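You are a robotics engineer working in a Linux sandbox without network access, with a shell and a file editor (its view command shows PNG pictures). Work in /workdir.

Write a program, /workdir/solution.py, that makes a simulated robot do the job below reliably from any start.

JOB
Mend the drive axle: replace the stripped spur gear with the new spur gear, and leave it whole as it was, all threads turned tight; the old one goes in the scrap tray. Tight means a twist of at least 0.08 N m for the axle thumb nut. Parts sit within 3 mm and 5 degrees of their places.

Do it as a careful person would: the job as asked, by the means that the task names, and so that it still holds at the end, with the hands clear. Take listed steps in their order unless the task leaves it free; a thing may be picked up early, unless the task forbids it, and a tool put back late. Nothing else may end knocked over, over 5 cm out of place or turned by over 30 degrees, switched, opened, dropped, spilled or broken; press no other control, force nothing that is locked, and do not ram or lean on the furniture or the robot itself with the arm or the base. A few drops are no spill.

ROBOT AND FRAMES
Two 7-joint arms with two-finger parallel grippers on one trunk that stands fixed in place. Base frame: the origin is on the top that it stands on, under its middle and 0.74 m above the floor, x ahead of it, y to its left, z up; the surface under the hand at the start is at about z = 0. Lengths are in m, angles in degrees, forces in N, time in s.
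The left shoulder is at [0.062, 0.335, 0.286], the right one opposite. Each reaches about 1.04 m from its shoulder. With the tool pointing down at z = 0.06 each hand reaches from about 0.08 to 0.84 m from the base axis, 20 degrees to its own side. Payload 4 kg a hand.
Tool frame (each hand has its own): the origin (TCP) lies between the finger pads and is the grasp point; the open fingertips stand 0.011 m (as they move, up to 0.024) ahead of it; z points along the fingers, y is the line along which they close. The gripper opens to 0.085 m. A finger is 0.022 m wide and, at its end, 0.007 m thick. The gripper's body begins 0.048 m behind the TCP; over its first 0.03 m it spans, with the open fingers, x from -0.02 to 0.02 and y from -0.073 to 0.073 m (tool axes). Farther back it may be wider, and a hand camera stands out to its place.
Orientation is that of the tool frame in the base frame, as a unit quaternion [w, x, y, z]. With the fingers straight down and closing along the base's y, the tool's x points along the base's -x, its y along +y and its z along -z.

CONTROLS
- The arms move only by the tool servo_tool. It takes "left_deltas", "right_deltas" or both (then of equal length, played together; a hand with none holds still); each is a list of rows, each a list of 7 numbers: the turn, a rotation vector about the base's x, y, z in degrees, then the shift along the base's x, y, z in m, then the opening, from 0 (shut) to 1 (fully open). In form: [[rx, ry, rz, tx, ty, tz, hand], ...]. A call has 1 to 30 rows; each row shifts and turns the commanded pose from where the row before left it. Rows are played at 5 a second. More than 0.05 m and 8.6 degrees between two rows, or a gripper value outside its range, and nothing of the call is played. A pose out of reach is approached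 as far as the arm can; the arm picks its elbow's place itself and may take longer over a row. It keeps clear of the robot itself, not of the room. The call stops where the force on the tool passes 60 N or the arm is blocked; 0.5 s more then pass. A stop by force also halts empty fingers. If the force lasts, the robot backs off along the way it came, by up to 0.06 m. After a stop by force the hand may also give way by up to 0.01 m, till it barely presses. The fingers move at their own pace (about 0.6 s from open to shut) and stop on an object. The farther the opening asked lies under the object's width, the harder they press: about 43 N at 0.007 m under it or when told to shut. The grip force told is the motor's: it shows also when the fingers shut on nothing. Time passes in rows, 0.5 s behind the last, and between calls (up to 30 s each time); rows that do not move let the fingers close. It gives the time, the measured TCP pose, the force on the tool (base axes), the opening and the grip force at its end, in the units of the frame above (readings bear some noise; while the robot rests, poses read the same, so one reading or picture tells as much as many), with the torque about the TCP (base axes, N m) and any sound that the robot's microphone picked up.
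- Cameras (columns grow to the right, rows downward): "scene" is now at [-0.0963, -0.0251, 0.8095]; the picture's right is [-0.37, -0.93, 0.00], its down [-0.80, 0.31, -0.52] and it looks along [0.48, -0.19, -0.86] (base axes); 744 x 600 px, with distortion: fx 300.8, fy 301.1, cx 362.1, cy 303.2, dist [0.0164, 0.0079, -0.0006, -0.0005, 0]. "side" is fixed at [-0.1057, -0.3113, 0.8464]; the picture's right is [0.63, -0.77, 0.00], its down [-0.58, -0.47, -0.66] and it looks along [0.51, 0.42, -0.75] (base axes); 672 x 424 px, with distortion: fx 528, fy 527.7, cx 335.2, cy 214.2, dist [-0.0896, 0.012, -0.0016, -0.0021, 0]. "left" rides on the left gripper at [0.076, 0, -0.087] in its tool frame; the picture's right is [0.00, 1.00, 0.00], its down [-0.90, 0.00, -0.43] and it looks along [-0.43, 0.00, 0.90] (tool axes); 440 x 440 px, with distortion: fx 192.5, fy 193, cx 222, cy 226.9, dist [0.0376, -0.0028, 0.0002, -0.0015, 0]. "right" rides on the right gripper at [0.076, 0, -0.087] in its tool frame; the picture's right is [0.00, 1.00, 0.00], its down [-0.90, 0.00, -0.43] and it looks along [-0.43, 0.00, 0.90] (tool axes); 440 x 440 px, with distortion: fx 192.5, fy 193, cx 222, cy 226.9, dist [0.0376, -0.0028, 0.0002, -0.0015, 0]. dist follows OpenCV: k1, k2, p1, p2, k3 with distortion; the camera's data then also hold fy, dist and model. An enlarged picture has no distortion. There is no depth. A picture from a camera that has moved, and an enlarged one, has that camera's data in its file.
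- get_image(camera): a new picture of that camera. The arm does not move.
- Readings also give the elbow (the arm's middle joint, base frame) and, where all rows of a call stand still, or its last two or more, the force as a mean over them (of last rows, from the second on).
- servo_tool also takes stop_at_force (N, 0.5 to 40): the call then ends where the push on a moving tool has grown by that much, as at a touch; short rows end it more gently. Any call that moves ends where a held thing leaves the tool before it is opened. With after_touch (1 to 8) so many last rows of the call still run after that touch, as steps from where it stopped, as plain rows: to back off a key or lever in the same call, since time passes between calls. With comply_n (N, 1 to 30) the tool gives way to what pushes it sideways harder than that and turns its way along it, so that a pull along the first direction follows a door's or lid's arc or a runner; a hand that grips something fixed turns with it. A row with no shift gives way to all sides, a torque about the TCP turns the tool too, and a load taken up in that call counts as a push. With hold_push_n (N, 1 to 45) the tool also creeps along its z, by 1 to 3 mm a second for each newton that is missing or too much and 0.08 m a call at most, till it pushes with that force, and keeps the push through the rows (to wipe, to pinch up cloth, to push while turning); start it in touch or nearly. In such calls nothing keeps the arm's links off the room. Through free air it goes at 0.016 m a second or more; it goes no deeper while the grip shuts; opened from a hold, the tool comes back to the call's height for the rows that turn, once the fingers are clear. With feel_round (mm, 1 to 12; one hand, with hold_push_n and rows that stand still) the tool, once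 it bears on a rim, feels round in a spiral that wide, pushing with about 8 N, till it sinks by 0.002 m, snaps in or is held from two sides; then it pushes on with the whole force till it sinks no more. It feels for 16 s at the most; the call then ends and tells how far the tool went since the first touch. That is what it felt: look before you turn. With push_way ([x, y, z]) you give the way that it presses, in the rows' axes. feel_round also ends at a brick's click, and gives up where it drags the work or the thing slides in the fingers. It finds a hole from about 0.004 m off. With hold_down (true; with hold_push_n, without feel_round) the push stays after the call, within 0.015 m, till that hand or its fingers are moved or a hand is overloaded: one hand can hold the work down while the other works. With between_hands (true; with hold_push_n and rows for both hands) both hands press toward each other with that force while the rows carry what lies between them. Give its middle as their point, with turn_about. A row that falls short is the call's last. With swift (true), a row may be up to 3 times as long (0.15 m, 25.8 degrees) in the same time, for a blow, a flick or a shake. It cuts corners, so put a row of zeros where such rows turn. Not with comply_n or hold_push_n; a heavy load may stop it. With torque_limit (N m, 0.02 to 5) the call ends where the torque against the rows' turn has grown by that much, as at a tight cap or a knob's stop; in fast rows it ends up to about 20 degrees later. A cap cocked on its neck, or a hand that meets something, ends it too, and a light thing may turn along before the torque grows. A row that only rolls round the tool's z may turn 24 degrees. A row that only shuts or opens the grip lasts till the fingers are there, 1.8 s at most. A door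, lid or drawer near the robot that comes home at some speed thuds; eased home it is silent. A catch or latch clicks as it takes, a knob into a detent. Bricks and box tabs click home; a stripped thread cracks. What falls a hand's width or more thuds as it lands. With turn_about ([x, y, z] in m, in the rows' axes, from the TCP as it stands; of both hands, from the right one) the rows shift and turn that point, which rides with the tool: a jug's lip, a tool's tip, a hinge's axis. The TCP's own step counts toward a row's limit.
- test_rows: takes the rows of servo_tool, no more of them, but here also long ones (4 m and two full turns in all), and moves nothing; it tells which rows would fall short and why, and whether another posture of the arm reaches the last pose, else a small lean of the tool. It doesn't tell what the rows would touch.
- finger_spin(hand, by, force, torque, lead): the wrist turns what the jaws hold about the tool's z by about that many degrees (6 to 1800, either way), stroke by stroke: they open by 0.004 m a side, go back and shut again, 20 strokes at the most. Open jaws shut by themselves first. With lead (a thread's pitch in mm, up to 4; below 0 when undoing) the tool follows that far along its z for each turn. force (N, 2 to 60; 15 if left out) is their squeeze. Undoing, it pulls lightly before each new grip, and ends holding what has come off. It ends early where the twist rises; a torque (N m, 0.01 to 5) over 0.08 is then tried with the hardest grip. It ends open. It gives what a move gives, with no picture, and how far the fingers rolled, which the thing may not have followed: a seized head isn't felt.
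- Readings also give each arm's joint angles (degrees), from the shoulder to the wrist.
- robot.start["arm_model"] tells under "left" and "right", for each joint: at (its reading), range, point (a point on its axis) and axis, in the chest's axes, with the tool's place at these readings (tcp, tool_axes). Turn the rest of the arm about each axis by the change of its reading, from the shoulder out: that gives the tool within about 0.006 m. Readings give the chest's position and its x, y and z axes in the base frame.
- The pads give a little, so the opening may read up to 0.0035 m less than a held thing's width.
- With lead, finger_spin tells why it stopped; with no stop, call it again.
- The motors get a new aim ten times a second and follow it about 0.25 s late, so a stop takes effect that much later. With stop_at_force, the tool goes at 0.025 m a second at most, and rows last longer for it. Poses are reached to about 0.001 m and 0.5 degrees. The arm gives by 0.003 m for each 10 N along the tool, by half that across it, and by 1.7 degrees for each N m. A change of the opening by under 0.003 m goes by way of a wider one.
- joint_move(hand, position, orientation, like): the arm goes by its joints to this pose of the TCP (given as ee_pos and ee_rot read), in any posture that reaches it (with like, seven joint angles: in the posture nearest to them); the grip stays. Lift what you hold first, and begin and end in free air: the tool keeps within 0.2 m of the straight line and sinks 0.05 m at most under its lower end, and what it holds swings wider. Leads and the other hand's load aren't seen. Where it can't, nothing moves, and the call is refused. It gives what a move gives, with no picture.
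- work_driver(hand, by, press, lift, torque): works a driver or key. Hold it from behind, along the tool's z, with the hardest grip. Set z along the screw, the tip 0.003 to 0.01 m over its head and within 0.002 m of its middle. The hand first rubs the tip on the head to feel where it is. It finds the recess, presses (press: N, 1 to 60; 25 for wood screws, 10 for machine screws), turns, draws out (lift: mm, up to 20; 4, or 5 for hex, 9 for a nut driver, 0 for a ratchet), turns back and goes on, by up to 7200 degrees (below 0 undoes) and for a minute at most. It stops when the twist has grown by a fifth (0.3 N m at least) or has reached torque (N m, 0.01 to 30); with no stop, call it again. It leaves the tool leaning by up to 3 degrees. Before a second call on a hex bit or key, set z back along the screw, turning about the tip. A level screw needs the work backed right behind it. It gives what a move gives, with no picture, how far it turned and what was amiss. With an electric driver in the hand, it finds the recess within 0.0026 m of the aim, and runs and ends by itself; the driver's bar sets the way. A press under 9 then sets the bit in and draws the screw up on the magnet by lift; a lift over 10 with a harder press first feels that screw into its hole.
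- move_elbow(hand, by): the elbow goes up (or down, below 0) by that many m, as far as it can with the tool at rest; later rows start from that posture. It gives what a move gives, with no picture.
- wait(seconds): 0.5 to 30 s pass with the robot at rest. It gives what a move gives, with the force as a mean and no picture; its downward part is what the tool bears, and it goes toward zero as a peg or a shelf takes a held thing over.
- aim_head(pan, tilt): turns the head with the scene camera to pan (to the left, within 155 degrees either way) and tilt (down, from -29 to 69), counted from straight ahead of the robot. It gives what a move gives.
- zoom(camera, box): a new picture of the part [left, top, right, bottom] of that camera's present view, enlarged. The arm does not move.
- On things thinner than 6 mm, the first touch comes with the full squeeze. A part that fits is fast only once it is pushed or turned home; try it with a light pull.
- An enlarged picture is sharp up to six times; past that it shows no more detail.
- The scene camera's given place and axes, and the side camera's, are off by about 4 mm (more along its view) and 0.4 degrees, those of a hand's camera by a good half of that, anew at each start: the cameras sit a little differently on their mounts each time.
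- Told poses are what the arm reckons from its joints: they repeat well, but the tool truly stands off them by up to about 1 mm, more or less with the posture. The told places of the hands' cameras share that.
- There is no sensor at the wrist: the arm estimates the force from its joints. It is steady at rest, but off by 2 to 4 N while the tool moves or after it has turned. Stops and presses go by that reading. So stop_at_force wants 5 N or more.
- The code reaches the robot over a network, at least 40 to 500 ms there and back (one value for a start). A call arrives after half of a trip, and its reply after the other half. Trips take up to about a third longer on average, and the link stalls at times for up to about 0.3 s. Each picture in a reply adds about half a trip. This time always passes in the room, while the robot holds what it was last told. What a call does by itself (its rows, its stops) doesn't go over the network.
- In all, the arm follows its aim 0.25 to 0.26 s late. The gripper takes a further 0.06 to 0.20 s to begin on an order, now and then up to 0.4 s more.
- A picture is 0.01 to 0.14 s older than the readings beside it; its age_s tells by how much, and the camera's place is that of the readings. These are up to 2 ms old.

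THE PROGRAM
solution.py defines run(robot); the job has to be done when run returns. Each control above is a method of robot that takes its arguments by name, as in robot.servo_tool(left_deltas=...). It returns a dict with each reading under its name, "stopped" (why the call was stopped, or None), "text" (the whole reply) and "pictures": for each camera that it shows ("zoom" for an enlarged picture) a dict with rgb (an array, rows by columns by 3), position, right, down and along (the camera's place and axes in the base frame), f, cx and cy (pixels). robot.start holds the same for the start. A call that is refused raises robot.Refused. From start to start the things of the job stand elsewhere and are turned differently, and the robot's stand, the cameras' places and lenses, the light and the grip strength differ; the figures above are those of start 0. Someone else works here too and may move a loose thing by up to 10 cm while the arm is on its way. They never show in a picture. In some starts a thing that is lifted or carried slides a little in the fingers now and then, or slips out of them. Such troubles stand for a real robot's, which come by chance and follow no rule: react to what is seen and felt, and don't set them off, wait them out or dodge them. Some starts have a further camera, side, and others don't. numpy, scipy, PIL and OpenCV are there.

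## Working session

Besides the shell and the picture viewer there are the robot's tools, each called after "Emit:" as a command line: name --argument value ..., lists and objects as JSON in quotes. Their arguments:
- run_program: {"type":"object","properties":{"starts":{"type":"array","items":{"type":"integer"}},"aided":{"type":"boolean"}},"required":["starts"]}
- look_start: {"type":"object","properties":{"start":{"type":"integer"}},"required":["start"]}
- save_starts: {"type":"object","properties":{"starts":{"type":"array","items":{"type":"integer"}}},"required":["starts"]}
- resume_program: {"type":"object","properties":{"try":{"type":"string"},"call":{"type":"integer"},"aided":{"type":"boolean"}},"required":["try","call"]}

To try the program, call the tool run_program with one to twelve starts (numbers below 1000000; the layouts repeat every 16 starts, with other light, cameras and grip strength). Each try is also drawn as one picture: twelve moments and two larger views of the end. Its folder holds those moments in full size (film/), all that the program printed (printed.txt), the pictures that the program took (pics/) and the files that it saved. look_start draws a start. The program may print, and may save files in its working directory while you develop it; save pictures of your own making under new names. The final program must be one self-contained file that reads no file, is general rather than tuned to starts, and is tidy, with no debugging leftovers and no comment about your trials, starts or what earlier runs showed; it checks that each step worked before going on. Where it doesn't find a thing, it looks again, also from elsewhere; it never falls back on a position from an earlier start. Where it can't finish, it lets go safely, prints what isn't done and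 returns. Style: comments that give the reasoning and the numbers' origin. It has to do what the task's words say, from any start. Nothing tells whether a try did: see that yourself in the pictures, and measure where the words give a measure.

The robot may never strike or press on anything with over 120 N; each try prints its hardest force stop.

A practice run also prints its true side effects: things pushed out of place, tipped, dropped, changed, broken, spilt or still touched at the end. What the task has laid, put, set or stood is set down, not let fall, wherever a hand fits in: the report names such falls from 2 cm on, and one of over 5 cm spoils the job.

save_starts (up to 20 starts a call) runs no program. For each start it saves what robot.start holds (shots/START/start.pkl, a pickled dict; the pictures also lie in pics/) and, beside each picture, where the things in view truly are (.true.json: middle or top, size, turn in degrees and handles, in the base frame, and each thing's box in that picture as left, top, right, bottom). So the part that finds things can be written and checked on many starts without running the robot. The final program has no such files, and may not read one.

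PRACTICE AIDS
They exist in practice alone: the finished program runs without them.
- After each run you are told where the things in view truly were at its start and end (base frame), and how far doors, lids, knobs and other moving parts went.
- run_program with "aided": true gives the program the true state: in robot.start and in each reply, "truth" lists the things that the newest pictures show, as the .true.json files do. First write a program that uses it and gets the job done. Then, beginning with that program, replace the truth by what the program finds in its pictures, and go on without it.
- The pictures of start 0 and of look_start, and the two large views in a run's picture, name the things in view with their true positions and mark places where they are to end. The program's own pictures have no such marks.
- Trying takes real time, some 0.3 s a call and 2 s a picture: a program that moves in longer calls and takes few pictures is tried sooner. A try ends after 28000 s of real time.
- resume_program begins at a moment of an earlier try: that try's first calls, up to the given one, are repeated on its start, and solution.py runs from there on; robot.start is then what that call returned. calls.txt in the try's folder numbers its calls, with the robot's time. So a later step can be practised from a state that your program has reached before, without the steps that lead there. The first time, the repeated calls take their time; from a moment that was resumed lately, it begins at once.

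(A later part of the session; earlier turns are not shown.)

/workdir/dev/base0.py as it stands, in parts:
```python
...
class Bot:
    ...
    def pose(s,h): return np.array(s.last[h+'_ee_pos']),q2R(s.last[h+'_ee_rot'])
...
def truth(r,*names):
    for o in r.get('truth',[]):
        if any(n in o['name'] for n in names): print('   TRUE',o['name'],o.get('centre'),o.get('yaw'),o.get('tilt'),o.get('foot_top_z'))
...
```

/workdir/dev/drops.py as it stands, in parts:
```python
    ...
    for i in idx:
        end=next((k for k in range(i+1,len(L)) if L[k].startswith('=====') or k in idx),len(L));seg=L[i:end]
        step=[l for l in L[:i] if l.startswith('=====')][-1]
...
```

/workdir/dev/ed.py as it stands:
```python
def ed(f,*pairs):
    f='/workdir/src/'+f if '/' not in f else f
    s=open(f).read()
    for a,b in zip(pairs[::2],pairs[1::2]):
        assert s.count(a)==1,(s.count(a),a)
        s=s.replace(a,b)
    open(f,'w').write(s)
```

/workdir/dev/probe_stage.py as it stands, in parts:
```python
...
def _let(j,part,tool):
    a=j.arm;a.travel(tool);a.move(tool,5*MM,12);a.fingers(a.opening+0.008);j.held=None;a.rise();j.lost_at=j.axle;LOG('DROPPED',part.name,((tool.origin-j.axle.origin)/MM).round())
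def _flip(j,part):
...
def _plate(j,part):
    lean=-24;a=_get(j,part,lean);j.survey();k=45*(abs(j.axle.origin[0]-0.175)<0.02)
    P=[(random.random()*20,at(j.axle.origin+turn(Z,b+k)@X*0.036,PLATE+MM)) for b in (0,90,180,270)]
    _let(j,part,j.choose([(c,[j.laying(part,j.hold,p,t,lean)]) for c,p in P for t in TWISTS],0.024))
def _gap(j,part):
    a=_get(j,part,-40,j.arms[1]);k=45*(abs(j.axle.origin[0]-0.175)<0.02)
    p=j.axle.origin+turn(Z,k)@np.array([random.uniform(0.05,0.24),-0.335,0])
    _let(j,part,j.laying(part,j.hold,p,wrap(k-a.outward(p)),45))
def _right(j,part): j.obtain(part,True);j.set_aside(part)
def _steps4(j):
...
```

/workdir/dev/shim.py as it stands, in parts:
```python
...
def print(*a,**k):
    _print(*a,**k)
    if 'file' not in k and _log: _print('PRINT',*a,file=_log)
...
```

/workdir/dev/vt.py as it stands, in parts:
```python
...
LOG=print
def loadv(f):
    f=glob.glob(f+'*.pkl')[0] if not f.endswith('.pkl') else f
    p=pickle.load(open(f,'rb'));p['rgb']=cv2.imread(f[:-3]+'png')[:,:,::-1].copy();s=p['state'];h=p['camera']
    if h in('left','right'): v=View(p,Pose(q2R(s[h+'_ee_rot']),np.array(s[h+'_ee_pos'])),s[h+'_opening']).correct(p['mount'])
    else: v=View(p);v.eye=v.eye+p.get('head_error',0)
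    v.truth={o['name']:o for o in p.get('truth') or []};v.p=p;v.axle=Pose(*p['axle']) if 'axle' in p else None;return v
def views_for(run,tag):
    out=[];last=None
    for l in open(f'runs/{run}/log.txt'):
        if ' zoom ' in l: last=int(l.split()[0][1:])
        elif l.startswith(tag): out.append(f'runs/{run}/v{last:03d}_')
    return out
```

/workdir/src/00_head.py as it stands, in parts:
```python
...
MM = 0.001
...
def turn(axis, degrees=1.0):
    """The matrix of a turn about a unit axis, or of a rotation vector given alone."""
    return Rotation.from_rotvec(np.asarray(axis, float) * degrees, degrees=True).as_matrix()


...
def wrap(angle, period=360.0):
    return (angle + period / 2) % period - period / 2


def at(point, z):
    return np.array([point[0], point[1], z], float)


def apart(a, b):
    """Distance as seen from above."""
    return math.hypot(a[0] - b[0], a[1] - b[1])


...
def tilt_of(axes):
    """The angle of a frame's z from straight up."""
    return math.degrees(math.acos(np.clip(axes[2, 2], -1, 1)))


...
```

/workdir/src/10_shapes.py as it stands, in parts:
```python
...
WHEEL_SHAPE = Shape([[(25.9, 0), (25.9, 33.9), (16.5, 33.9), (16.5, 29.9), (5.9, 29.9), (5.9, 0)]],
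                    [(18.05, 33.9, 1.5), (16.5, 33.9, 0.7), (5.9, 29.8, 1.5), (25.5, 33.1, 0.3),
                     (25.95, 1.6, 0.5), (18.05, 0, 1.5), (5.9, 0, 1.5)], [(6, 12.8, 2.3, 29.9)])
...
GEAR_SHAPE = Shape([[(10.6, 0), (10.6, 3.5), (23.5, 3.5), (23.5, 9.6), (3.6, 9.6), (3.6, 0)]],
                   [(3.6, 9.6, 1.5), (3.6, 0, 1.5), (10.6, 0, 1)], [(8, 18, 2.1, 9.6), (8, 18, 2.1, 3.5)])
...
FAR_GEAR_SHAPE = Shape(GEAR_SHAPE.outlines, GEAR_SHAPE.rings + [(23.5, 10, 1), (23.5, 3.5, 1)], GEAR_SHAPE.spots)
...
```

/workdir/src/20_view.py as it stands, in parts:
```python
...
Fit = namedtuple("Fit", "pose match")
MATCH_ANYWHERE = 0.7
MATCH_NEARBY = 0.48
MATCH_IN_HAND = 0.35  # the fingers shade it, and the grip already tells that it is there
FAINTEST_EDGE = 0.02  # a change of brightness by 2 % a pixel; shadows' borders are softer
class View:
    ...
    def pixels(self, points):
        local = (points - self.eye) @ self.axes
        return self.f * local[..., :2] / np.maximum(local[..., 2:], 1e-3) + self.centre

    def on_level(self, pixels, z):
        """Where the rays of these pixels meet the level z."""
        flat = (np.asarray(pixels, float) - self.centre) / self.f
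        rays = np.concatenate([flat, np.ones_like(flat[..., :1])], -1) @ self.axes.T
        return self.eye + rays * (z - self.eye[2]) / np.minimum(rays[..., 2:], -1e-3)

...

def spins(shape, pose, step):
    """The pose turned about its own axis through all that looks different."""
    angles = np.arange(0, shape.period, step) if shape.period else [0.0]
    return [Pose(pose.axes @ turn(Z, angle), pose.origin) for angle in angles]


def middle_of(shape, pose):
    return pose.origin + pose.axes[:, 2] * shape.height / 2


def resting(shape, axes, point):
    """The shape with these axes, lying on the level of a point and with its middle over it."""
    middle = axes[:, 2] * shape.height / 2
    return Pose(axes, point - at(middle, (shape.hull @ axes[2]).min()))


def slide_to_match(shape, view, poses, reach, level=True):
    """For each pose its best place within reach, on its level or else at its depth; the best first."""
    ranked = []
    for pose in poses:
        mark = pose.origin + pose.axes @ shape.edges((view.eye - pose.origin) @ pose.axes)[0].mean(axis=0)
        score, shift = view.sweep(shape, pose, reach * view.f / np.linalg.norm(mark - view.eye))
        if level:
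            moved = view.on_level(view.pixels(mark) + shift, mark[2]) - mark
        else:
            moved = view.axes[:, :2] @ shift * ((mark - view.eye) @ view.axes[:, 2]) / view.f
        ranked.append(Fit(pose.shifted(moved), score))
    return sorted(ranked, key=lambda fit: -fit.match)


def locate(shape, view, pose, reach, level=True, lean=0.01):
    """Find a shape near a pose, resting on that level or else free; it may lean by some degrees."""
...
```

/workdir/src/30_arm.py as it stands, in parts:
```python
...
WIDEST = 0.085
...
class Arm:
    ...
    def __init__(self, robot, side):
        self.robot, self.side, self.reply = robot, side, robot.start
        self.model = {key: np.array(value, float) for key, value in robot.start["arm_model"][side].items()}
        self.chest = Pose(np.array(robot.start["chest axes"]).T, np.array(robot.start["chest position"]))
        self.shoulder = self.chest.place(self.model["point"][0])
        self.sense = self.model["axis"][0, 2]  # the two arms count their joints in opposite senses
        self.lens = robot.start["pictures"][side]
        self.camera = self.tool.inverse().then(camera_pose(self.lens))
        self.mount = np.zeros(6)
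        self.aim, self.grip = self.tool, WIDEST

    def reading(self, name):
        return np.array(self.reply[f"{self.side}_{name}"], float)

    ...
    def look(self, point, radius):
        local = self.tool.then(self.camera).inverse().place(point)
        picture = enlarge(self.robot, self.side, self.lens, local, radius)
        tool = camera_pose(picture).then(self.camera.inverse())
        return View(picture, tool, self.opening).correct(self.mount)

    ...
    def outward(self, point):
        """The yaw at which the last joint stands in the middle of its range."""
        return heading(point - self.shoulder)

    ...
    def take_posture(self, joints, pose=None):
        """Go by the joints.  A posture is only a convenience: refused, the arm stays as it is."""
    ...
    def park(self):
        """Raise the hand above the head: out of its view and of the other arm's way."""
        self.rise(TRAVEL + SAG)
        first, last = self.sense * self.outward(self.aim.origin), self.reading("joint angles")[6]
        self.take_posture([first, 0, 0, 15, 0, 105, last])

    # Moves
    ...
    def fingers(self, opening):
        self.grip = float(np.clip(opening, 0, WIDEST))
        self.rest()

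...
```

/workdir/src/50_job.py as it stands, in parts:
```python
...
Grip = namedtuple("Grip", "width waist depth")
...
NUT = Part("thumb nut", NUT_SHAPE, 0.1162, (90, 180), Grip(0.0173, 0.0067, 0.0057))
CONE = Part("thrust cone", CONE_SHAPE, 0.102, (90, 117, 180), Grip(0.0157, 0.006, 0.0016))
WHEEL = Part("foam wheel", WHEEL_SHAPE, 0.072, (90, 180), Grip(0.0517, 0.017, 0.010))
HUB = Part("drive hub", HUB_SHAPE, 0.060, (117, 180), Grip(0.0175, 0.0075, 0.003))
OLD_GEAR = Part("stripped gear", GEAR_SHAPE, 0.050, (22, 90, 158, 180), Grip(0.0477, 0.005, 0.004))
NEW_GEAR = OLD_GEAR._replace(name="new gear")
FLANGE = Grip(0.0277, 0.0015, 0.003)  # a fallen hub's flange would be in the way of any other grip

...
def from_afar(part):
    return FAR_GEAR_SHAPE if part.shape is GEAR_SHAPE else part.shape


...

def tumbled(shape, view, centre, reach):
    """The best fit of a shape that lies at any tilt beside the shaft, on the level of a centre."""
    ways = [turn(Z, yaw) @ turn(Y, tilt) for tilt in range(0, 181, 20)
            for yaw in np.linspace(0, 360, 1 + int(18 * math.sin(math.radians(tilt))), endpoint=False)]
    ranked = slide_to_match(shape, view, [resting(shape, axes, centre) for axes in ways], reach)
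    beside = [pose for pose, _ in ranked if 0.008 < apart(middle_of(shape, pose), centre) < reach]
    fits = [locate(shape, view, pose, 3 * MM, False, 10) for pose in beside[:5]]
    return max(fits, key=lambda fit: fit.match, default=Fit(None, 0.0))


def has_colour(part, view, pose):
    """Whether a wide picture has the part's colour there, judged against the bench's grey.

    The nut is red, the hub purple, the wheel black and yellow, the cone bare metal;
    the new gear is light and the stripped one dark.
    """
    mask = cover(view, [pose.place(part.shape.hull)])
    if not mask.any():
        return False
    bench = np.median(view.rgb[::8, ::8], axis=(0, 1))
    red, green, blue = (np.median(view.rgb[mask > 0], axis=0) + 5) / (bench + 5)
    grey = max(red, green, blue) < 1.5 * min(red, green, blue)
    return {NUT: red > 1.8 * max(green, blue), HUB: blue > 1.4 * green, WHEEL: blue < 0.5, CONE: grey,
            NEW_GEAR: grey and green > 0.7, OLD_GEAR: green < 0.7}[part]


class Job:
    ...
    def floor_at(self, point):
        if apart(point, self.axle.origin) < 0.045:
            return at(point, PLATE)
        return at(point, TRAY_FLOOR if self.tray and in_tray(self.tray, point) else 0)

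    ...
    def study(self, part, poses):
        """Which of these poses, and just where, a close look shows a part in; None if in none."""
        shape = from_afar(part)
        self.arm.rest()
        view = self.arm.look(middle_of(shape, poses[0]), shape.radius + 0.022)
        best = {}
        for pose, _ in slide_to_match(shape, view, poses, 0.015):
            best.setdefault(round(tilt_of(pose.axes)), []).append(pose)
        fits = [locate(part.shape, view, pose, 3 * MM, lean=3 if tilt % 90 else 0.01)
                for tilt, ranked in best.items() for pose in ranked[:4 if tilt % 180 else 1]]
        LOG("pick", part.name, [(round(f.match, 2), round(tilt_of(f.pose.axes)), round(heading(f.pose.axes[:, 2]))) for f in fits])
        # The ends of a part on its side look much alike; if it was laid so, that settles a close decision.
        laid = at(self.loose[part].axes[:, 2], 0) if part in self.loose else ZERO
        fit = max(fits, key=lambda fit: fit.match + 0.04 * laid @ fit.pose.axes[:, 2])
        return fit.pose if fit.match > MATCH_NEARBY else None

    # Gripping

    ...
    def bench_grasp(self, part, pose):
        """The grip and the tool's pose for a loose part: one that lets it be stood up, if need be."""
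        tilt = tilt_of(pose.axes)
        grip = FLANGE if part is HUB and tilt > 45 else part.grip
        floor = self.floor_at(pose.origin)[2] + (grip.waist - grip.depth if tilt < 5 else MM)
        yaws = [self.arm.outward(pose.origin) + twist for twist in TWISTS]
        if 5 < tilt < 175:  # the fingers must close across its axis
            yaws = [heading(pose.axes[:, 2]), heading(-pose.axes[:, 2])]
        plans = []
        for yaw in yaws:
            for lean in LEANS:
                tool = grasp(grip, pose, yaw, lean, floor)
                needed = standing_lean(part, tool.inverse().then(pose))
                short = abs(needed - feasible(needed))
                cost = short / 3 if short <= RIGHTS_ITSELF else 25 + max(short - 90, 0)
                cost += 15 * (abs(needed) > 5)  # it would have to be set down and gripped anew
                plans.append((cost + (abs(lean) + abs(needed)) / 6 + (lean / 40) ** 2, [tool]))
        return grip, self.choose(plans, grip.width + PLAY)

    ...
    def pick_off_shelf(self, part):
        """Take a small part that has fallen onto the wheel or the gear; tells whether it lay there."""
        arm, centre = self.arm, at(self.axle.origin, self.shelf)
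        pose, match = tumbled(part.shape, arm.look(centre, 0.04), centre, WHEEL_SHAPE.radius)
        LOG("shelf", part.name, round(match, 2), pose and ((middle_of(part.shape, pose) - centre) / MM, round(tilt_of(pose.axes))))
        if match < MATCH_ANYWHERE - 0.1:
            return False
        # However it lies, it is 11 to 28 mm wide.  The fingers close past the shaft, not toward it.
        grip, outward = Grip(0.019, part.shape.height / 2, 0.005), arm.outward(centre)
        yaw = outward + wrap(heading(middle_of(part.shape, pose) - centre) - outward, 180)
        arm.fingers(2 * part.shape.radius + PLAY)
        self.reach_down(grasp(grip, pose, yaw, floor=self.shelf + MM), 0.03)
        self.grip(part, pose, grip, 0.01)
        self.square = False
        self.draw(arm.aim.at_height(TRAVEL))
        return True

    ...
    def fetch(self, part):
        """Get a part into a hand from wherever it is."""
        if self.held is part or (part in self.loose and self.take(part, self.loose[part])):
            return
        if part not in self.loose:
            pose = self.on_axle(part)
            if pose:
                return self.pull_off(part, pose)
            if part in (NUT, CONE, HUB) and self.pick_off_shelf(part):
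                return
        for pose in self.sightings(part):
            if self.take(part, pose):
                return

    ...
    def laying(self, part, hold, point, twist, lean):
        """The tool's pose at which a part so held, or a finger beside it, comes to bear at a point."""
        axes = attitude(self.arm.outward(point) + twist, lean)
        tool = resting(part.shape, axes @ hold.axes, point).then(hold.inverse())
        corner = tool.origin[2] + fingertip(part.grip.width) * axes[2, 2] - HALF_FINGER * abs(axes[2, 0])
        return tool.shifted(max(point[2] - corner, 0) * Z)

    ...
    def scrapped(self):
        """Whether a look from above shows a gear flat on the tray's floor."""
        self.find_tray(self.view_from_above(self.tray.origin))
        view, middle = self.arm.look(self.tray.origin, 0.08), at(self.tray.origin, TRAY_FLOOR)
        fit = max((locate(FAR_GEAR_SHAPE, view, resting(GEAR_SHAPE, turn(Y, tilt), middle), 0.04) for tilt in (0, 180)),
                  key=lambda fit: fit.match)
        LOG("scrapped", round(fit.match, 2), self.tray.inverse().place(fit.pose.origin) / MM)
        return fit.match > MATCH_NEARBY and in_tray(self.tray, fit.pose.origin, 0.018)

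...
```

```bash
cd /workdir && sed -i "s/if L\[k\].startswith('=====') or k in idx/if (L[k].startswith('=====') and k>i+2) or k in idx/" dev/drops.py && python dev/drops.py 032 | cut -c1-210; for r in 0 3 6 24; do echo == $r; grep "out of reach, appr" runs/032_start$r/log.txt | sed 's/  */ /g; s/ F \[[^]]*\]//; s/hand out of reach, approached as far as the arm can//' | cut -c1-210 | head -3; done
```

```text
032_start0 FAIL
   #134+728 thrust cone [ 188. -335. 25.] -> [' [0.579, -0.404, 0.006] -90.0 156'] sighted 28 right ['the thrust cone is not to be found within reach.']
032_start24 FAIL
032_start3 OK
   #123+200 thrust cone [ 203. -336. 25.] -> [' [0.547, -0.404, 0.007] -46.0 137'] sighted 3 right 
   #350+165 thumb nut [ 205. -335. 25.] -> [' [0.552, -0.405, 0.007] 86.0 92'] sighted 1 right 
   #541+101 new gear [-147. -66. 37.] -> [' [0.189, -0.133, 0.005] -8.0 180'] sighted 1  
   #660+77 thrust cone [37. -1. 35.] -> [' [0.465, -0.071, 0.007] -6.0 0'] sighted 1  
   #761+45 thumb nut [42. -2. 32.] -> [' [0.422, -0.07, 0.006] 121.0 0'] sighted 1  
032_start6 FAIL
   #145+19 thrust cone [ 326. -148. 25.] -> [] sighted 0  ['the arm did not get there (out of reach).']
== 0
 #115 move t 419.4 [ 457.7 -396.9 177.9] o 0.016 g 39.6 j [-64 20 -55 145 -17 -19 34] | ['right : row 14 (row 14: joint 4 at its end (1 is at the shoulder); short by 0.008 m and 3.0 degrees)']
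 #117 move t 421.5 [ 457.7 -397. 177.8] o 0.016 g 39.1 j [-64 20 -55 145 -17 -19 34] | ['right : row 1 (row 1: joint 4 at its end (1 is at the shoulder); short by 0.024 m and 3.0 degrees)']
 #120 move t 425.5 [ 472.8 -405.8 174.2] o 0.016 g 39.4 j [-76 46 -84 145 -55 -44 80] | ['right : row 2 (row 2: joint 4 at its end (1 is at the shoulder); short by 0.006 m and 0.0 degrees)']
== 3
 #339 move t 670.0 [ 428.6 -382.6 178.4] o 0.0177 g 37.7 j [-49 8 -39 145 2 -8 8] | ['right : row 14 (row 14: joint 4 at its end (1 is at the shoulder); short by 0.008 m and 3.0 degrees)']
 #342 move t 676.4 [ 485.7 -405.5 138.8] o 0.0177 g 37.8 j [-69 62 -85 145 -53 -59 84] | ['right : row 9 (row 9: joint 4 at its end (1 is at the shoulder); short by 0.006 m and 0.0 degrees)']
 #529 move t 950.9 [ 335.6 -254.8 177.5] o 0.048 g 39.0 j [ 57 77 -110 1 88 116 -60] | ['left : row 7 (row 7: joint 3, 4, 6 at its end (1 is at the shoulder); short by 0.006 m and 6.0 degrees)']
== 6
 #147 move t 445.1 [175.1 1.9 604.7] o 0.0296 g 0.1 j [ 77 -16 3 75 3 83 0] | ['left : row 9 (row 9: the arm would meet the other arm; short by 0.015 m and 1.0 degrees)']
 #150 move t 448.0 [174.7 1.3 603.8] o 0.0364 g 0.3 j [ 77 -16 3 76 3 83 0] | ['left : row 1 (row 1: the arm would meet the other arm; short by 0.027 m and 2.0 degrees)']
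 #153 move t 450.9 [174.7 1.5 601.8] o 0.0436 g 0.0 j [ 76 -16 3 76 3 82 0] | ['left : row 1 (row 1: the arm would meet the other arm; short by 0.026 m and 2.0 degrees)']
== 24
 #110 move t 393.6 [ 482.3 -406.5 148.9] o 0.0155 g 42.0 j [-71 58 -85 145 -53 -55 82] | ['right : row 7 (row 7: joint 4 at its end (1 is at the shoulder); short by 0.006 m and 0.0 degrees)']
 #113 move t 396.4 [ 466.1 -407. 178.1] o 0.0155 g 42.1 j [-78 45 -85 145 -56 -42 80] | ['right : row 1 (row 1: joint 4 at its end (1 is at the shoulder); short by 0.008 m and 0.0 degrees)']
 #115 move t 398.1 [ 464.8 -408. 179.1] o 0.0155 g 41.7 j [-78 44 -85 145 -55 -40 79] | ['right : row 1 (row 1: joint 4 at its end (1 is at the shoulder); short by 0.015 m and 1.0 degrees)']
```

```bash
cd /workdir && grep -A9 "DROPPED" runs/032_start6/log.txt | sed 's/  */ /g; s/ F \[[^]]*\]//' | cut -c1-130 | head -10; for r in 0 3; do echo == $r; grep -A900 -m1 "DROPPED" runs/032_start$r/log.txt | grep "^sighted\|^pick\|^choose\|PRINT\|study\|REFUS\|TRUE thrust\|leaflet" | head -$((r*9+12)) | sed 's/  */ /g'| cut -c1-130; done; grep -n "TRUE drive axle leaflet\|=====" runs/032_start3/log.txt | cut -c1-90
```

```text
DROPPED thrust cone [ 326. -148. 25.]
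===== right thrust cone
 #145 move t 441.6 [174.6 4.5 179.3] o 0.0237 g 0.0 j [ 72 16 1 114 0 50 0] | 
 #146 move t 442.5 [175.4 4. 229.4] o 0.0237 g 0.0 j [ 71 11 1 109 0 59 1] | 
 !REFUSED joint_move it found no way there; nothing moved
 !REFUSED joint_move it found no way there; nothing moved
 #147 move t 445.1 [175.1 1.9 604.7] o 0.0296 g 0.1 j [ 77 -16 3 75 3 83 0] | ['left hand out of reach, approached as far as the a
PRINT Trying again: the arm did not get there (out of reach).
 #148 rest t 446.0 [174.9 1.6 604.9] o 0.0296 g 0.1 j [ 77 -16 3 75 3 83 0] | 
 #149 rest t 447.2 [174.9 1.6 604.9] o 0.0364 g 0.1 j [ 77 -16 3 75 3 83 0] | 
== 0
 TRUE thrust cone [0.579, -0.404, 0.006] -90.0 156
sighted thrust cone [ 576. -398. 0.] 0
choose right [ 573. -391. 30.] 29.3 [(-61, 40, 6.6)] 1
 #161 zoom right study
pick thrust cone [(0.61, 180, -129), (0.45, 0, 48), (0.43, 90, 96), (0.3, 90, 148), (0.28, 90, 161), (0.28, 90, 140), (0.36, 111, 
 #163 zoom right study
pick thrust cone [(0.61, 180, -120), (0.5, 90, 94), (0.4, 90, -83), (0.31, 90, -101), (0.3, 90, 163), (0.44, 0, 46), (0.4, 125, 72
choose right [ 575. -398. 27.] 71.0 [(119, -40, 24.8)] 1
 #171 zoom right study
pick thrust cone [(0.25, 180, -111)]
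sighted thrust cone [ 197. -483. 0.] 0
choose left [ 198. -475. 30.] 29.3 [(-15, 40, 39.1)] 12
== 3
 TRUE thrust cone [0.547, -0.404, 0.007] -46.0 137
sighted thrust cone [ 118. -371. 0.] 0
sighted thrust cone [ 541. -401. 0.] 0
choose right [ 538. -394. 30.] 29.3 [(-61, 40, 4.6)] 1
 #208 zoom right study
pick thrust cone [(0.51, 121, -155), (0.53, 121, -157), (0.41, 115, 15), (0.4, 117, -138), (0.34, 0, 53), (0.45, 90, 27), (0.41, 9
choose right [ 547. -407. 31.] 60.2 [(32, 0, 40.3)] 1
 #218 zoom right study
pick thrust cone [(0.57, 123, -160)]
 TRUE thrust cone [0.548, -0.406, 0.023] -43.0 135
choose right [202. -34. 27.] 3.6 [(58, -40, 0.0), (-117, -40, 0.0)] 15
 TRUE thrust cone [0.209, -0.045, 0.008] 33.0 90
choose left [210. -45. 29.] 0.0 [(0, 0, 0.0)] 1
 #252 zoom left study
 TRUE thrust cone [0.178, 0.015, 0.008] 29.0 90
pick thrust cone [(0.11, 117, -28), (0.11, 117, -43), (0.1, 116, -13), (0.13, 117, -99), (0.08, 90, -150), (0.11, 90, -134), (0.11
sighted thrust cone [172. 16. 0.] 0
choose left [172. 16. 29.] 0.0 [(0, 0, 0.0)] 1
 #266 zoom left study
pick thrust cone [(0.79, 90, -61), (0.4, 90, -168), (0.79, 90, -61), (0.37, 90, 45), (0.36, 116, -57), (0.38, 116, -46), (0.42, 11
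choose left [184. 4. 27.] 31.0 [(8, -40, 0.0)] 1
 #273 zoom left study
pick thrust cone [(0.54, 90, -61)]
 TRUE thrust cone [0.177, 0.015, 0.023] 30.0 90
choose left [ 168. -155. 24.] 5.9 [(-92, 50, 0.0), (0, 0, 0.0)] 11
 TRUE thrust cone [0.151, -0.158, 0.007] -82.0 0
choose left [ 150. -158. 29.] 0.0 [(0, 0, 0.0)] 1
 #301 zoom left study
pick thrust cone [(0.9, 0, -77), (0.55, 180, 109), (0.35, 90, 1), (0.38, 90, -10), (0.38, 90, -167), (0.42, 90, -177), (0.39, 114,
choose left [ 151. -158. 29.] 0.0 [(0, 0, 0.0)] 1
 #306 zoom left study
pick thrust cone [(0.82, 0, -61)]
 TRUE thrust cone [0.151, -0.159, 0.022] -82.0 0
choose left [ 353. -187. 30.] 62.3 [(0, 0, 0.0)] 1
 TRUE thrust cone [0.353, -0.188, 0.007] -62.0 0
choose right [ 313. -191. 27.] 0 [(-58, -40, 0.0)] 1
PRINT Trying again: the arm did not get there (out of reach).
PRINT Trying again: the arm did not get there (out of reach).
 !REFUSED joint_move it found no way there; nothing moved
1:===== find the axle
20:      TRUE drive axle leaflet [0.561, 0.039, 0.133] -85.0 0
33:===== find the new gear and the scrap tray
36:===== take off the thumb nut
98:===== take off the thrust cone
129:===== stage thrust cone
153:===== right thrust cone
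380:===== stage thumb nut
412:===== right thumb nut
589:===== stage new gear
623:===== right new gear
749:===== stage thrust cone
772:===== right thrust cone
818:      TRUE drive axle leaflet [0.562, 0.04, 0.133] -85.0 0
874:===== stage thumb nut
906:===== right thumb nut
```

```bash
cd /workdir && python - <<'E'
import sys;sys.path.insert(0,'dev')
from ed import ed
ed('30_arm.py',
'''        self.aim, self.grip = self.tool, WIDEST
''','''        self.aim, self.grip = self.tool, WIDEST
        self.home = self.sense * self.outward(self.aim.origin)  # parked this way, it stays on its own side
''',
'''        first, last = self.sense * self.outward(self.aim.origin), self.reading("joint angles")[6]
        self.take_posture([first, 0, 0, 15, 0, 105, last])
''','''        self.take_posture([self.home, 0, 0, 15, 0, 105, self.reading("joint angles")[6]])
''')
s=open('src/50_job.py').read()
a=s.index('def tumbled(');b=s.index('def has_colour(')
ed('50_job.py',s[a:b],'''def tumbled(part, view, centre, near, far):
    """The best fit of a part at any tilt, on the level of a centre and between near and far off it."""
    step = 20 if part in SMALL else 10
    ways = [turn(Z, yaw) @ turn(Y, tilt) for tilt in range(0, 181, step)
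            for yaw in np.linspace(0, 360, 1 + int(360 / step * math.sin(math.radians(tilt))), endpoint=False)]
    ranked = slide_to_match(from_afar(part), view, [resting(part.shape, axes, centre) for axes in ways], far)
    poses = [pose for pose, _ in ranked if near <= apart(middle_of(part.shape, pose), centre) < far]
    return best_of(locate(part.shape, view, pose, 3 * MM, False, 10) for pose in poses[:6])


''',
'''FLANGE = Grip(''','''SMALL = (NUT, CONE, HUB)
FLANGE = Grip(''',
'if part in (NUT, CONE, HUB) and','if part in SMALL and',
'tumbled(part.shape, arm.look(centre, 0.04), centre, WHEEL_SHAPE.radius)','tumbled(part, arm.look(centre, 0.04), centre, 0.008, WHEEL_SHAPE.radius)',
'if match < MATCH_ANYWHERE - 0.1:','if match < MATCH_ANY_TILT:',
'''        return fit.pose if fit.match > MATCH_NEARBY else None

    # Gripping''','''        if len(poses) > 1 and fit.match < MATCH_ANYWHERE:  # it may lean on something, or lie in a crack
            odd = tumbled(part, view, self.floor_at(poses[0].origin), 0, 0.015)
            LOG("pick odd", round(odd.match, 2), odd.pose and round(tilt_of(odd.pose.axes)))
            if odd.match > max(MATCH_ANY_TILT, fit.match + 0.08):
                fit = odd
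        return fit.pose if fit.match > MATCH_NEARBY else None

    # Gripping''',
'''        fit = max((locate(FAR_GEAR_SHAPE, view, resting(GEAR_SHAPE, turn(Y, tilt), middle), 0.04) for tilt in (0, 180)),
                  key=lambda fit: fit.match)
''','''        poses = [resting(GEAR_SHAPE, turn(Y, tilt), middle) for tilt in (0, 180)]
        fit = best_of(locate(FAR_GEAR_SHAPE, view, pose, 0.04) for pose in poses)
''')
ed('20_view.py','MATCH_NEARBY = 0.48\n','MATCH_ANY_TILT = 0.6\nMATCH_NEARBY = 0.48\n',
'''def spins(shape''','''def best_of(fits):
    return max(fits, key=lambda fit: fit.match, default=Fit(None, 0.0))


def spins(shape''')
ed('/workdir/dev/probe_stage.py',
'''    p=j.axle.origin+turn(Z,k)@np.array([random.uniform(0.05,0.24),-0.335,0])
    _let(j,part,j.laying(part,j.hold,p,wrap(k-a.outward(p)),45))
''','''    P=[j.axle.origin+turn(Z,k)@np.array([random.uniform(0.0,0.24),-0.335+random.uniform(-.004,.004),0]) for _ in range(5)]
    _let(j,part,next(filter(a.reaches,(j.laying(part,j.hold,p,random.uniform(-100,100),10) for p in P*4))))
''','lean=-24;a=_get','lean=-24;a=_get','for b in (0,90,180,270)','for b in (90,180,270)',
'a.fingers(a.opening+0.008);','w=a.opening;a.fingers(w+0.004);a.fingers(w+0.008);','PLATE+MM','PLATE')
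E
cat > dev/t15.py <<'E'
exec(open('/workdir/dev/vt.py').read())
for f,part,n in [('032_start0/v161_',CONE,'thrust cone'),('032_start0/v163_',CONE,'thrust cone'),('032_start0/v171_',CONE,'thrust cone'),('032_start3/v208_',CONE,'thrust cone'),('032_start3/v218_',CONE,'thrust cone'),('031_start14/v181_',WHEEL,'foam wheel'),('031_start21/v199_',OLD_GEAR,'stripped spur gear')]:
    v=loadv('runs/'+f);T=v.truth[n];t=time.time();fit=tumbled(part,v,at(T['centre'],0)+[.004,.003,0],0,.015)
    print(f,round(fit.match,2),round(tilt_of(fit.pose.axes)),T['tilt'],(middle_of(part.shape,fit.pose)-T['centre'])/MM,round(time.time()-t,1))
# chance level on views that do not show the part
for run,tag,part,n in(('031_start2','pick thrust',CONE,'thrust cone'),('032_start0','pick thrust',CONE,'thrust cone'),('029_start22739','pick thrust',CONE,'thrust cone'),('031_start21','pick stri',OLD_GEAR,'stripped spur gear')):
    out=[]
    for f in views_for(run,tag)[:14]:
        v=loadv(f);c=at(v.on_level(v.size/2,.007),0)
        if n in v.truth and apart(v.truth[n]['centre'],c)<.03: continue
        out.append(tumbled(part,v,c,0,.015).match)
    print(run,np.array(out))
E
python dev/t15.py
```

```text
032_start0/v161_ 0.92 156 156 [ 0.95 -3.11 -2.02] 1.1
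032_start0/v163_ 0.91 156 156 [ 0.98 -3.07 -1.89] 1.1
032_start0/v171_ 0.86 156 156 [-1.35 -2.75 -2.52] 1.4
032_start3/v208_ 0.91 137 137 [-0.97 -3.08 -2.36] 1.0
032_start3/v218_ 0.85 137 137 [ 0.75 -1.55 -2.98] 1.3
031_start14/v181_ 0.85 89 90 [-0.68 -0.29 -0.41] 12.1
031_start21/v199_ 0.89 180 180 [ 0.43 -0.3  -1.27] 8.1
031_start2 [0.32 0.12 0.32 0.32 0.22 0.11 0.12 0.17]
032_start0 [0.3  0.17 0.28 0.23 0.17]
029_start22739 [0.41 0.12 0.17 0.14 0.36 0.16 0.14 0.15 0.13]
031_start21 [0.5  0.63 0.38 0.59 0.43]
```

```bash
cd /workdir && python - <<'E'
import sys;sys.path.insert(0,'dev')
from ed import ed
ed('20_view.py','MATCH_ANY_TILT = 0.6\n','',
'''def slide_to_match(''','''def grounded(shape, view, pose, level):
    """The pose moved along the line of sight till it rests on a level, which is surer than a fitted depth."""
    height = middle_of(shape, resting(shape, pose.axes, level * Z))[2]
    return resting(shape, pose.axes, at(view.on_level(view.pixels(middle_of(shape, pose)), height), level))


def slide_to_match(''')
s=open('src/50_job.py').read()
a=s.index('        if len(poses) > 1 and fit.match');b=s.index('        return fit.pose if fit.match > MATCH_NEARBY else None\n\n    # Grip')
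ed('50_job.py',s[a:b],'''        if fit.match < MATCH_ANYWHERE:  # it may lean on something, or lie in a crack
            floor = self.floor_at(middle_of(shape, poses[0]))
            odd = tumbled(part, view, floor, 0, 0.015)
            LOG("pick odd", round(odd.match, 2), odd.pose and round(tilt_of(odd.pose.axes)))
            if odd.match > max(MATCH_ANYWHERE, fit.match + 0.1):
                return grounded(shape, view, odd.pose, floor[2])
''','if match < MATCH_ANY_TILT:','if match < MATCH_ANYWHERE - 0.1:  # the shaft may hide some of it',
'''        grip = FLANGE if part is HUB and tilt > 45 else part.grip
        floor = self.floor_at(pose.origin)[2] + (grip.waist - grip.depth if tilt < 5 else MM)
''','''        grip = FLANGE if part is HUB and tilt > 45 else part.grip
        floor = self.floor_at(pose.origin)[2] + (grip.waist - grip.depth if tilt < 5 else MM)
        if tilt > 5:  # in a crack it lies up to 2.5 mm lower than it seems
            grip = grip._replace(depth=max(grip.depth, 4 * MM))
''')
E
python dev/build.py dev/probe_stage.py
```

```text
1761 lines
```

Emit:
run_program --starts '[24,6,0,28]' --aided true

```text
start 24: the program ran to its end; ended at 995 s after 651 calls; force stops 0; side effects: none; picture: runs/033_start24/film.png
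truly, at the start (base frame, m): new spur gear middle [0.384, -0.107, 0.005], turned 16.0 degrees; foam wheel middle [0.277, -0.07, 0.089], turned -90.0 degrees; thrust cone middle [0.277, -0.07, 0.109], turned -90.0 degrees; axle thumb nut middle [0.277, -0.07, 0.122], turned -90.0 degrees; stripped spur gear middle [0.277, -0.07, 0.055], turned -90.0 degrees; scrap top [0.297, 0.095, 0.004], turned -87.0 degrees; drive axle leaflet middle [0.532, -0.098, 0.133], turned -91.0 degrees; scrap tray middle [0.297, 0.095, 0.013], turned -87.0 degrees; upper wishbone middle [0.28, 0.296, 0.004], turned -94.0 degrees; cross brace middle [0.362, 0.32, 0.004], turned -85.0 degrees; bumper plate middle [0.414, 0.355, 0.004], turned -93.0 degrees; lower wishbone middle [0.193, 0.326, 0.023], turned -87.0 degrees; kingpin spring middle [0.352, 0.395, 0.006], turned -90.0 degrees
truly, at the end (base frame, m): new spur gear middle [0.384, -0.107, 0.005], turned 16.0 degrees; drive hub middle [0.277, -0.07, 0.07], turned -90.0 degrees; foam wheel middle [0.277, -0.07, 0.089], turned -90.0 degrees; thrust cone middle [0.364, -0.478, 0.007], turned 69.0 degrees; axle thumb nut middle [0.162, -0.048, 0.006], turned 107.0 degrees; stripped spur gear middle [0.277, -0.07, 0.055], turned -90.0 degrees; scrap top [0.297, 0.095, 0.004], turned -87.0 degrees; scrap tray middle [0.297, 0.095, 0.013], turned -87.0 degrees; drive axle leaflet middle [0.532, -0.098, 0.133], turned -91.0 degrees; upper wishbone middle [0.28, 0.296, 0.004], turned -94.0 degrees; lower wishbone middle [0.193, 0.326, 0.023], turned -87.0 degrees; cross brace middle [0.362, 0.32, 0.004], turned -85.0 degrees
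Trying again: the fingers missed the thrust cone.
Trying again: the fingers missed the thrust cone.
Trying again: the thrust cone slipped out.
Trying again: the thrust cone is not to be found within reach.
Trying again: the thrust cone is not to be found within reach.
Stopped: the thrust cone is not to be found within reach. Not done: right thrust cone; stage thumb nut; right thumb nut; stage new gear; right new gear; stage thrust cone; right thrust cone; stage thumb nut; right thumb nut.

start 6: the program ran to its end; ended at 694 s after 351 calls; force stops 0; side effects: none; picture: runs/033_start6/film.png
truly, at the start (base frame, m): new spur gear middle [0.228, -0.254, 0.005], turned 69.0 degrees; foam wheel middle [0.175, 0.005, 0.089], turned -45.0 degrees; thrust cone middle [0.175, 0.005, 0.109], turned -45.0 degrees; axle thumb nut middle [0.175, 0.005, 0.122], turned -45.0 degrees; stripped spur gear middle [0.175, 0.005, 0.055], turned -45.0 degrees; scrap top [0.072, 0.136, 0.004], turned -42.0 degrees; drive axle leaflet middle [0.364, 0.165, 0.133], turned -47.0 degrees; blue pit towel middle [0.585, -0.386, 0.021], its own corners [[0.533, -0.385, 0.001], [0.574, -0.498, 0.002], [0.695, -0.284, 0.001], [0.517, -0.302, 0.001]], 26% lying open; folded club t-shirt middle [0.362, -0.547, 0.031], turned -44.0 degrees; folded club t-shirt middle [0.361, -0.542, 0.01], turned -46.0 degrees
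truly, at the end (base frame, m): new spur gear middle [0.228, -0.254, 0.005], turned 69.0 degrees; foam wheel middle [0.175, 0.005, 0.089], turned -45.0 degrees; thrust cone middle [0.095, -0.14, 0.007], turned 168.0 degrees; axle thumb nut middle [0.036, -0.154, 0.006], turned 75.0 degrees; stripped spur gear middle [0.175, 0.005, 0.055], turned -45.0 degrees; scrap top [0.072, 0.136, 0.004], turned -42.0 degrees; scrap tray middle [0.072, 0.136, 0.013], turned -42.0 degrees
Trying again: the place is out of reach.
Trying again: the place is out of reach.
Trying again: the place is out of reach.
Trying again: the place is out of reach.
Trying again: the place is out of reach.
Stopped: the place is out of reach. Not done: stage new gear; right new gear; stage thrust cone; right thrust cone; stage thumb nut; right thumb nut.

start 0: the program ran to its end; ended at 1285 s after 570 calls; force stops 0; side effects: none; picture: runs/033_start0/film.png
truly, at the start (base frame, m): new spur gear middle [0.26, 0.032, 0.005], turned 86.0 degrees; foam wheel middle [0.377, -0.07, 0.089], turned -90.0 degrees; thrust cone middle [0.377, -0.07, 0.109], turned -90.0 degrees; axle thumb nut middle [0.377, -0.07, 0.122], turned -90.0 degrees; stripped spur gear middle [0.377, -0.07, 0.055], turned -90.0 degrees; scrap top [0.397, 0.095, 0.004], turned -87.0 degrees; drive axle leaflet middle [0.609, -0.025, 0.133], turned -98.0 degrees; scrap tray middle [0.397, 0.095, 0.013], turned -87.0 degrees; upper wishbone middle [0.38, 0.296, 0.004], turned -94.0 degrees; lower wishbone middle [0.293, 0.326, 0.023], turned -87.0 degrees; cross brace middle [0.462, 0.32, 0.004], turned -85.0 degrees
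truly, at the end (base frame, m): new spur gear middle [0.248, -0.041, 0.005], turned -153.0 degrees; foam wheel middle [0.376, -0.07, 0.089], turned -108.0 degrees; thrust cone middle [0.383, -0.03, 0.013], turned 110.0 degrees; axle thumb nut middle [0.246, -0.212, 0.006], turned -111.0 degrees; stripped spur gear middle [0.377, -0.07, 0.055], turned -102.0 degrees; scrap top [0.397, 0.095, 0.004], turned -87.0 degrees; drive axle leaflet middle [0.609, -0.025, 0.133], turned -98.0 degrees; scrap tray middle [0.397, 0.095, 0.013], turned -87.0 degrees; upper wishbone middle [0.38, 0.296, 0.004], turned -94.0 degrees
Trying again: something is in the hand's way.
Trying again: something is in the hand's way.
Trying again: something is in the hand's way.
Trying again: something is in the hand's way.
Trying again: something is in the hand's way.
Stopped: something is in the hand's way. Not done: right thrust cone; stage thumb nut; right thumb nut.

start 28: the program ran to its end; ended at 682 s after 377 calls; force stops 0; side effects: none; picture: runs/033_start28/film.png
truly, at the start (base frame, m): new spur gear middle [0.304, -0.244, 0.005], turned 160.0 degrees; foam wheel middle [0.277, -0.12, 0.089], turned -90.0 degrees; thrust cone middle [0.277, -0.12, 0.109], turned -90.0 degrees; axle thumb nut middle [0.277, -0.12, 0.122], turned -90.0 degrees; stripped spur gear middle [0.277, -0.12, 0.055], turned -90.0 degrees; scrap top [0.183, -0.185, 0.004], turned -164.0 degrees; drive axle leaflet middle [0.538, -0.105, 0.133], turned -93.0 degrees; blue pit towel middle [0.291, -0.687, 0.021], its own corners [[0.255, -0.649, 0.001], [0.205, -0.758, 0.002], [0.441, -0.692, 0.001], [0.302, -0.578, 0.001]], 26% lying open
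truly, at the end (base frame, m): new spur gear middle [0.304, -0.244, 0.005], turned 160.0 degrees; foam wheel middle [0.277, -0.12, 0.089], turned -90.0 degrees; thrust cone middle [0.198, 0.012, 0.007], turned -81.0 degrees; axle thumb nut middle [0.18, -0.049, 0.006], turned -133.0 degrees; stripped spur gear middle [0.277, -0.12, 0.055], turned -90.0 degrees; scrap top [0.183, -0.185, 0.004], turned -164.0 degrees; scrap tray middle [0.183, -0.185, 0.013], turned -164.0 degrees; drive axle leaflet middle [0.538, -0.105, 0.133], turned -93.0 degrees; upper wishbone middle [0.28, 0.246, 0.004], turned -94.0 degrees; cross brace middle [0.362, 0.27, 0.004], turned -85.0 degrees; lower wishbone middle [0.193, 0.276, 0.023], turned -87.0 degrees
Trying again: the fingers missed the thrust cone.
Trying again: the fingers missed the thrust cone.
Trying again: the arm did not get there (out of reach).
Trying again: the place is out of reach.
Trying again: the place is out of reach.
Trying again: the place is out of reach.
Trying again: the place is out of reach.
Stopped: the place is out of reach. Not done: stage thumb nut; right thumb nut; stage new gear; right new gear; stage thrust cone; right thrust cone; stage thumb nut; right thumb nut.
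```

```bash
cd /workdir && python dev/drops.py 033 | cut -c1-220
```

```text
033_start0 FAIL
   #123+85 thrust cone [ 176. -322. 31.] -> [' [0.561, -0.405, 0.006] -156.0 33'] sighted 1 right 
   #231+74 thumb nut [ 146. -329. 30.] -> [' [0.531, -0.407, 0.005] 117.0 31'] sighted 1 right 
   #325+122 new gear [-148. 15. 36.] -> [' [0.235, -0.047, 0.005] -131.0 180'] sighted 2  
   #465+105 thrust cone [ 1. 37. 35.] -> [' [0.383, -0.03, 0.013] 110.0 90'] sighted 1  ["something is in the hand's way."]
033_start24 FAIL
   #122+529 thrust cone [ 134. -320. 31.] -> [' [0.411, -0.405, 0.005] -155.0 36'] sighted 14 right ['the fingers missed the thrust cone.', 'the thrust cone is not to be found within reach.', 'the thrust cone slipped out
033_start28 FAIL
   #126+143 thrust cone [ 116. -319. 32.] -> [' [0.397, -0.455, 0.005] 156.0 37'] sighted 3 right ['the fingers missed the thrust cone.']
033_start6 FAIL
   #118+73 thrust cone [ 234. -224. 31.] -> [' [0.41, -0.234, 0.005] -160.0 37'] sighted 1  
   #212+72 thumb nut [ 385. -101. 30.] -> [' [0.56, -0.081, 0.005] -105.0 13'] sighted 1  
```

```bash
cd /workdir; ls; ls dev; wc -l src/*.py dev/final_b.py; ls -d runs/* 2>/dev/null | tail -20
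```

```text
dev
pics
runs
shots
solution.py
src
start0
base0.py
build.py
cal1.pkl
cal14.pkl
cal2.pkl
cal4.pkl
cal6.pkl
drops.py
ed.py
final_a.py
final_b.py
lg.sh
mont.py
ortho.py
p.py
probe_drop.py
probe_mc.py
probe_move.py
probe_stage.py
probe_stuck.py
probe_tumble.py
reg.py
regn.py
shim.py
src_018
src_027
sumy.py
t1.py
t10.py
t11.py
t12.py
t13.py
t14.py
t15.py
t2.py
t3.py
t4.py
t5.py
t6.py
t7.py
t8.py
t9.py
vt.py
   101 src/00_head.py
   107 src/10_shapes.py
   256 src/20_view.py
   229 src/30_arm.py
   151 src/40_bench.py
   808 src/50_job.py
  1540 dev/final_b.py
  3192 total
runs/031_start0
runs/031_start1
runs/031_start14
runs/031_start2
runs/031_start21
runs/031_start23
runs/031_start24
runs/031_start25
runs/031_start28
runs/031_start3
runs/031_start4
runs/031_start6
runs/032_start0
runs/032_start24
runs/032_start3
runs/032_start6
runs/033_start0
runs/033_start24
runs/033_start28
runs/033_start6
```

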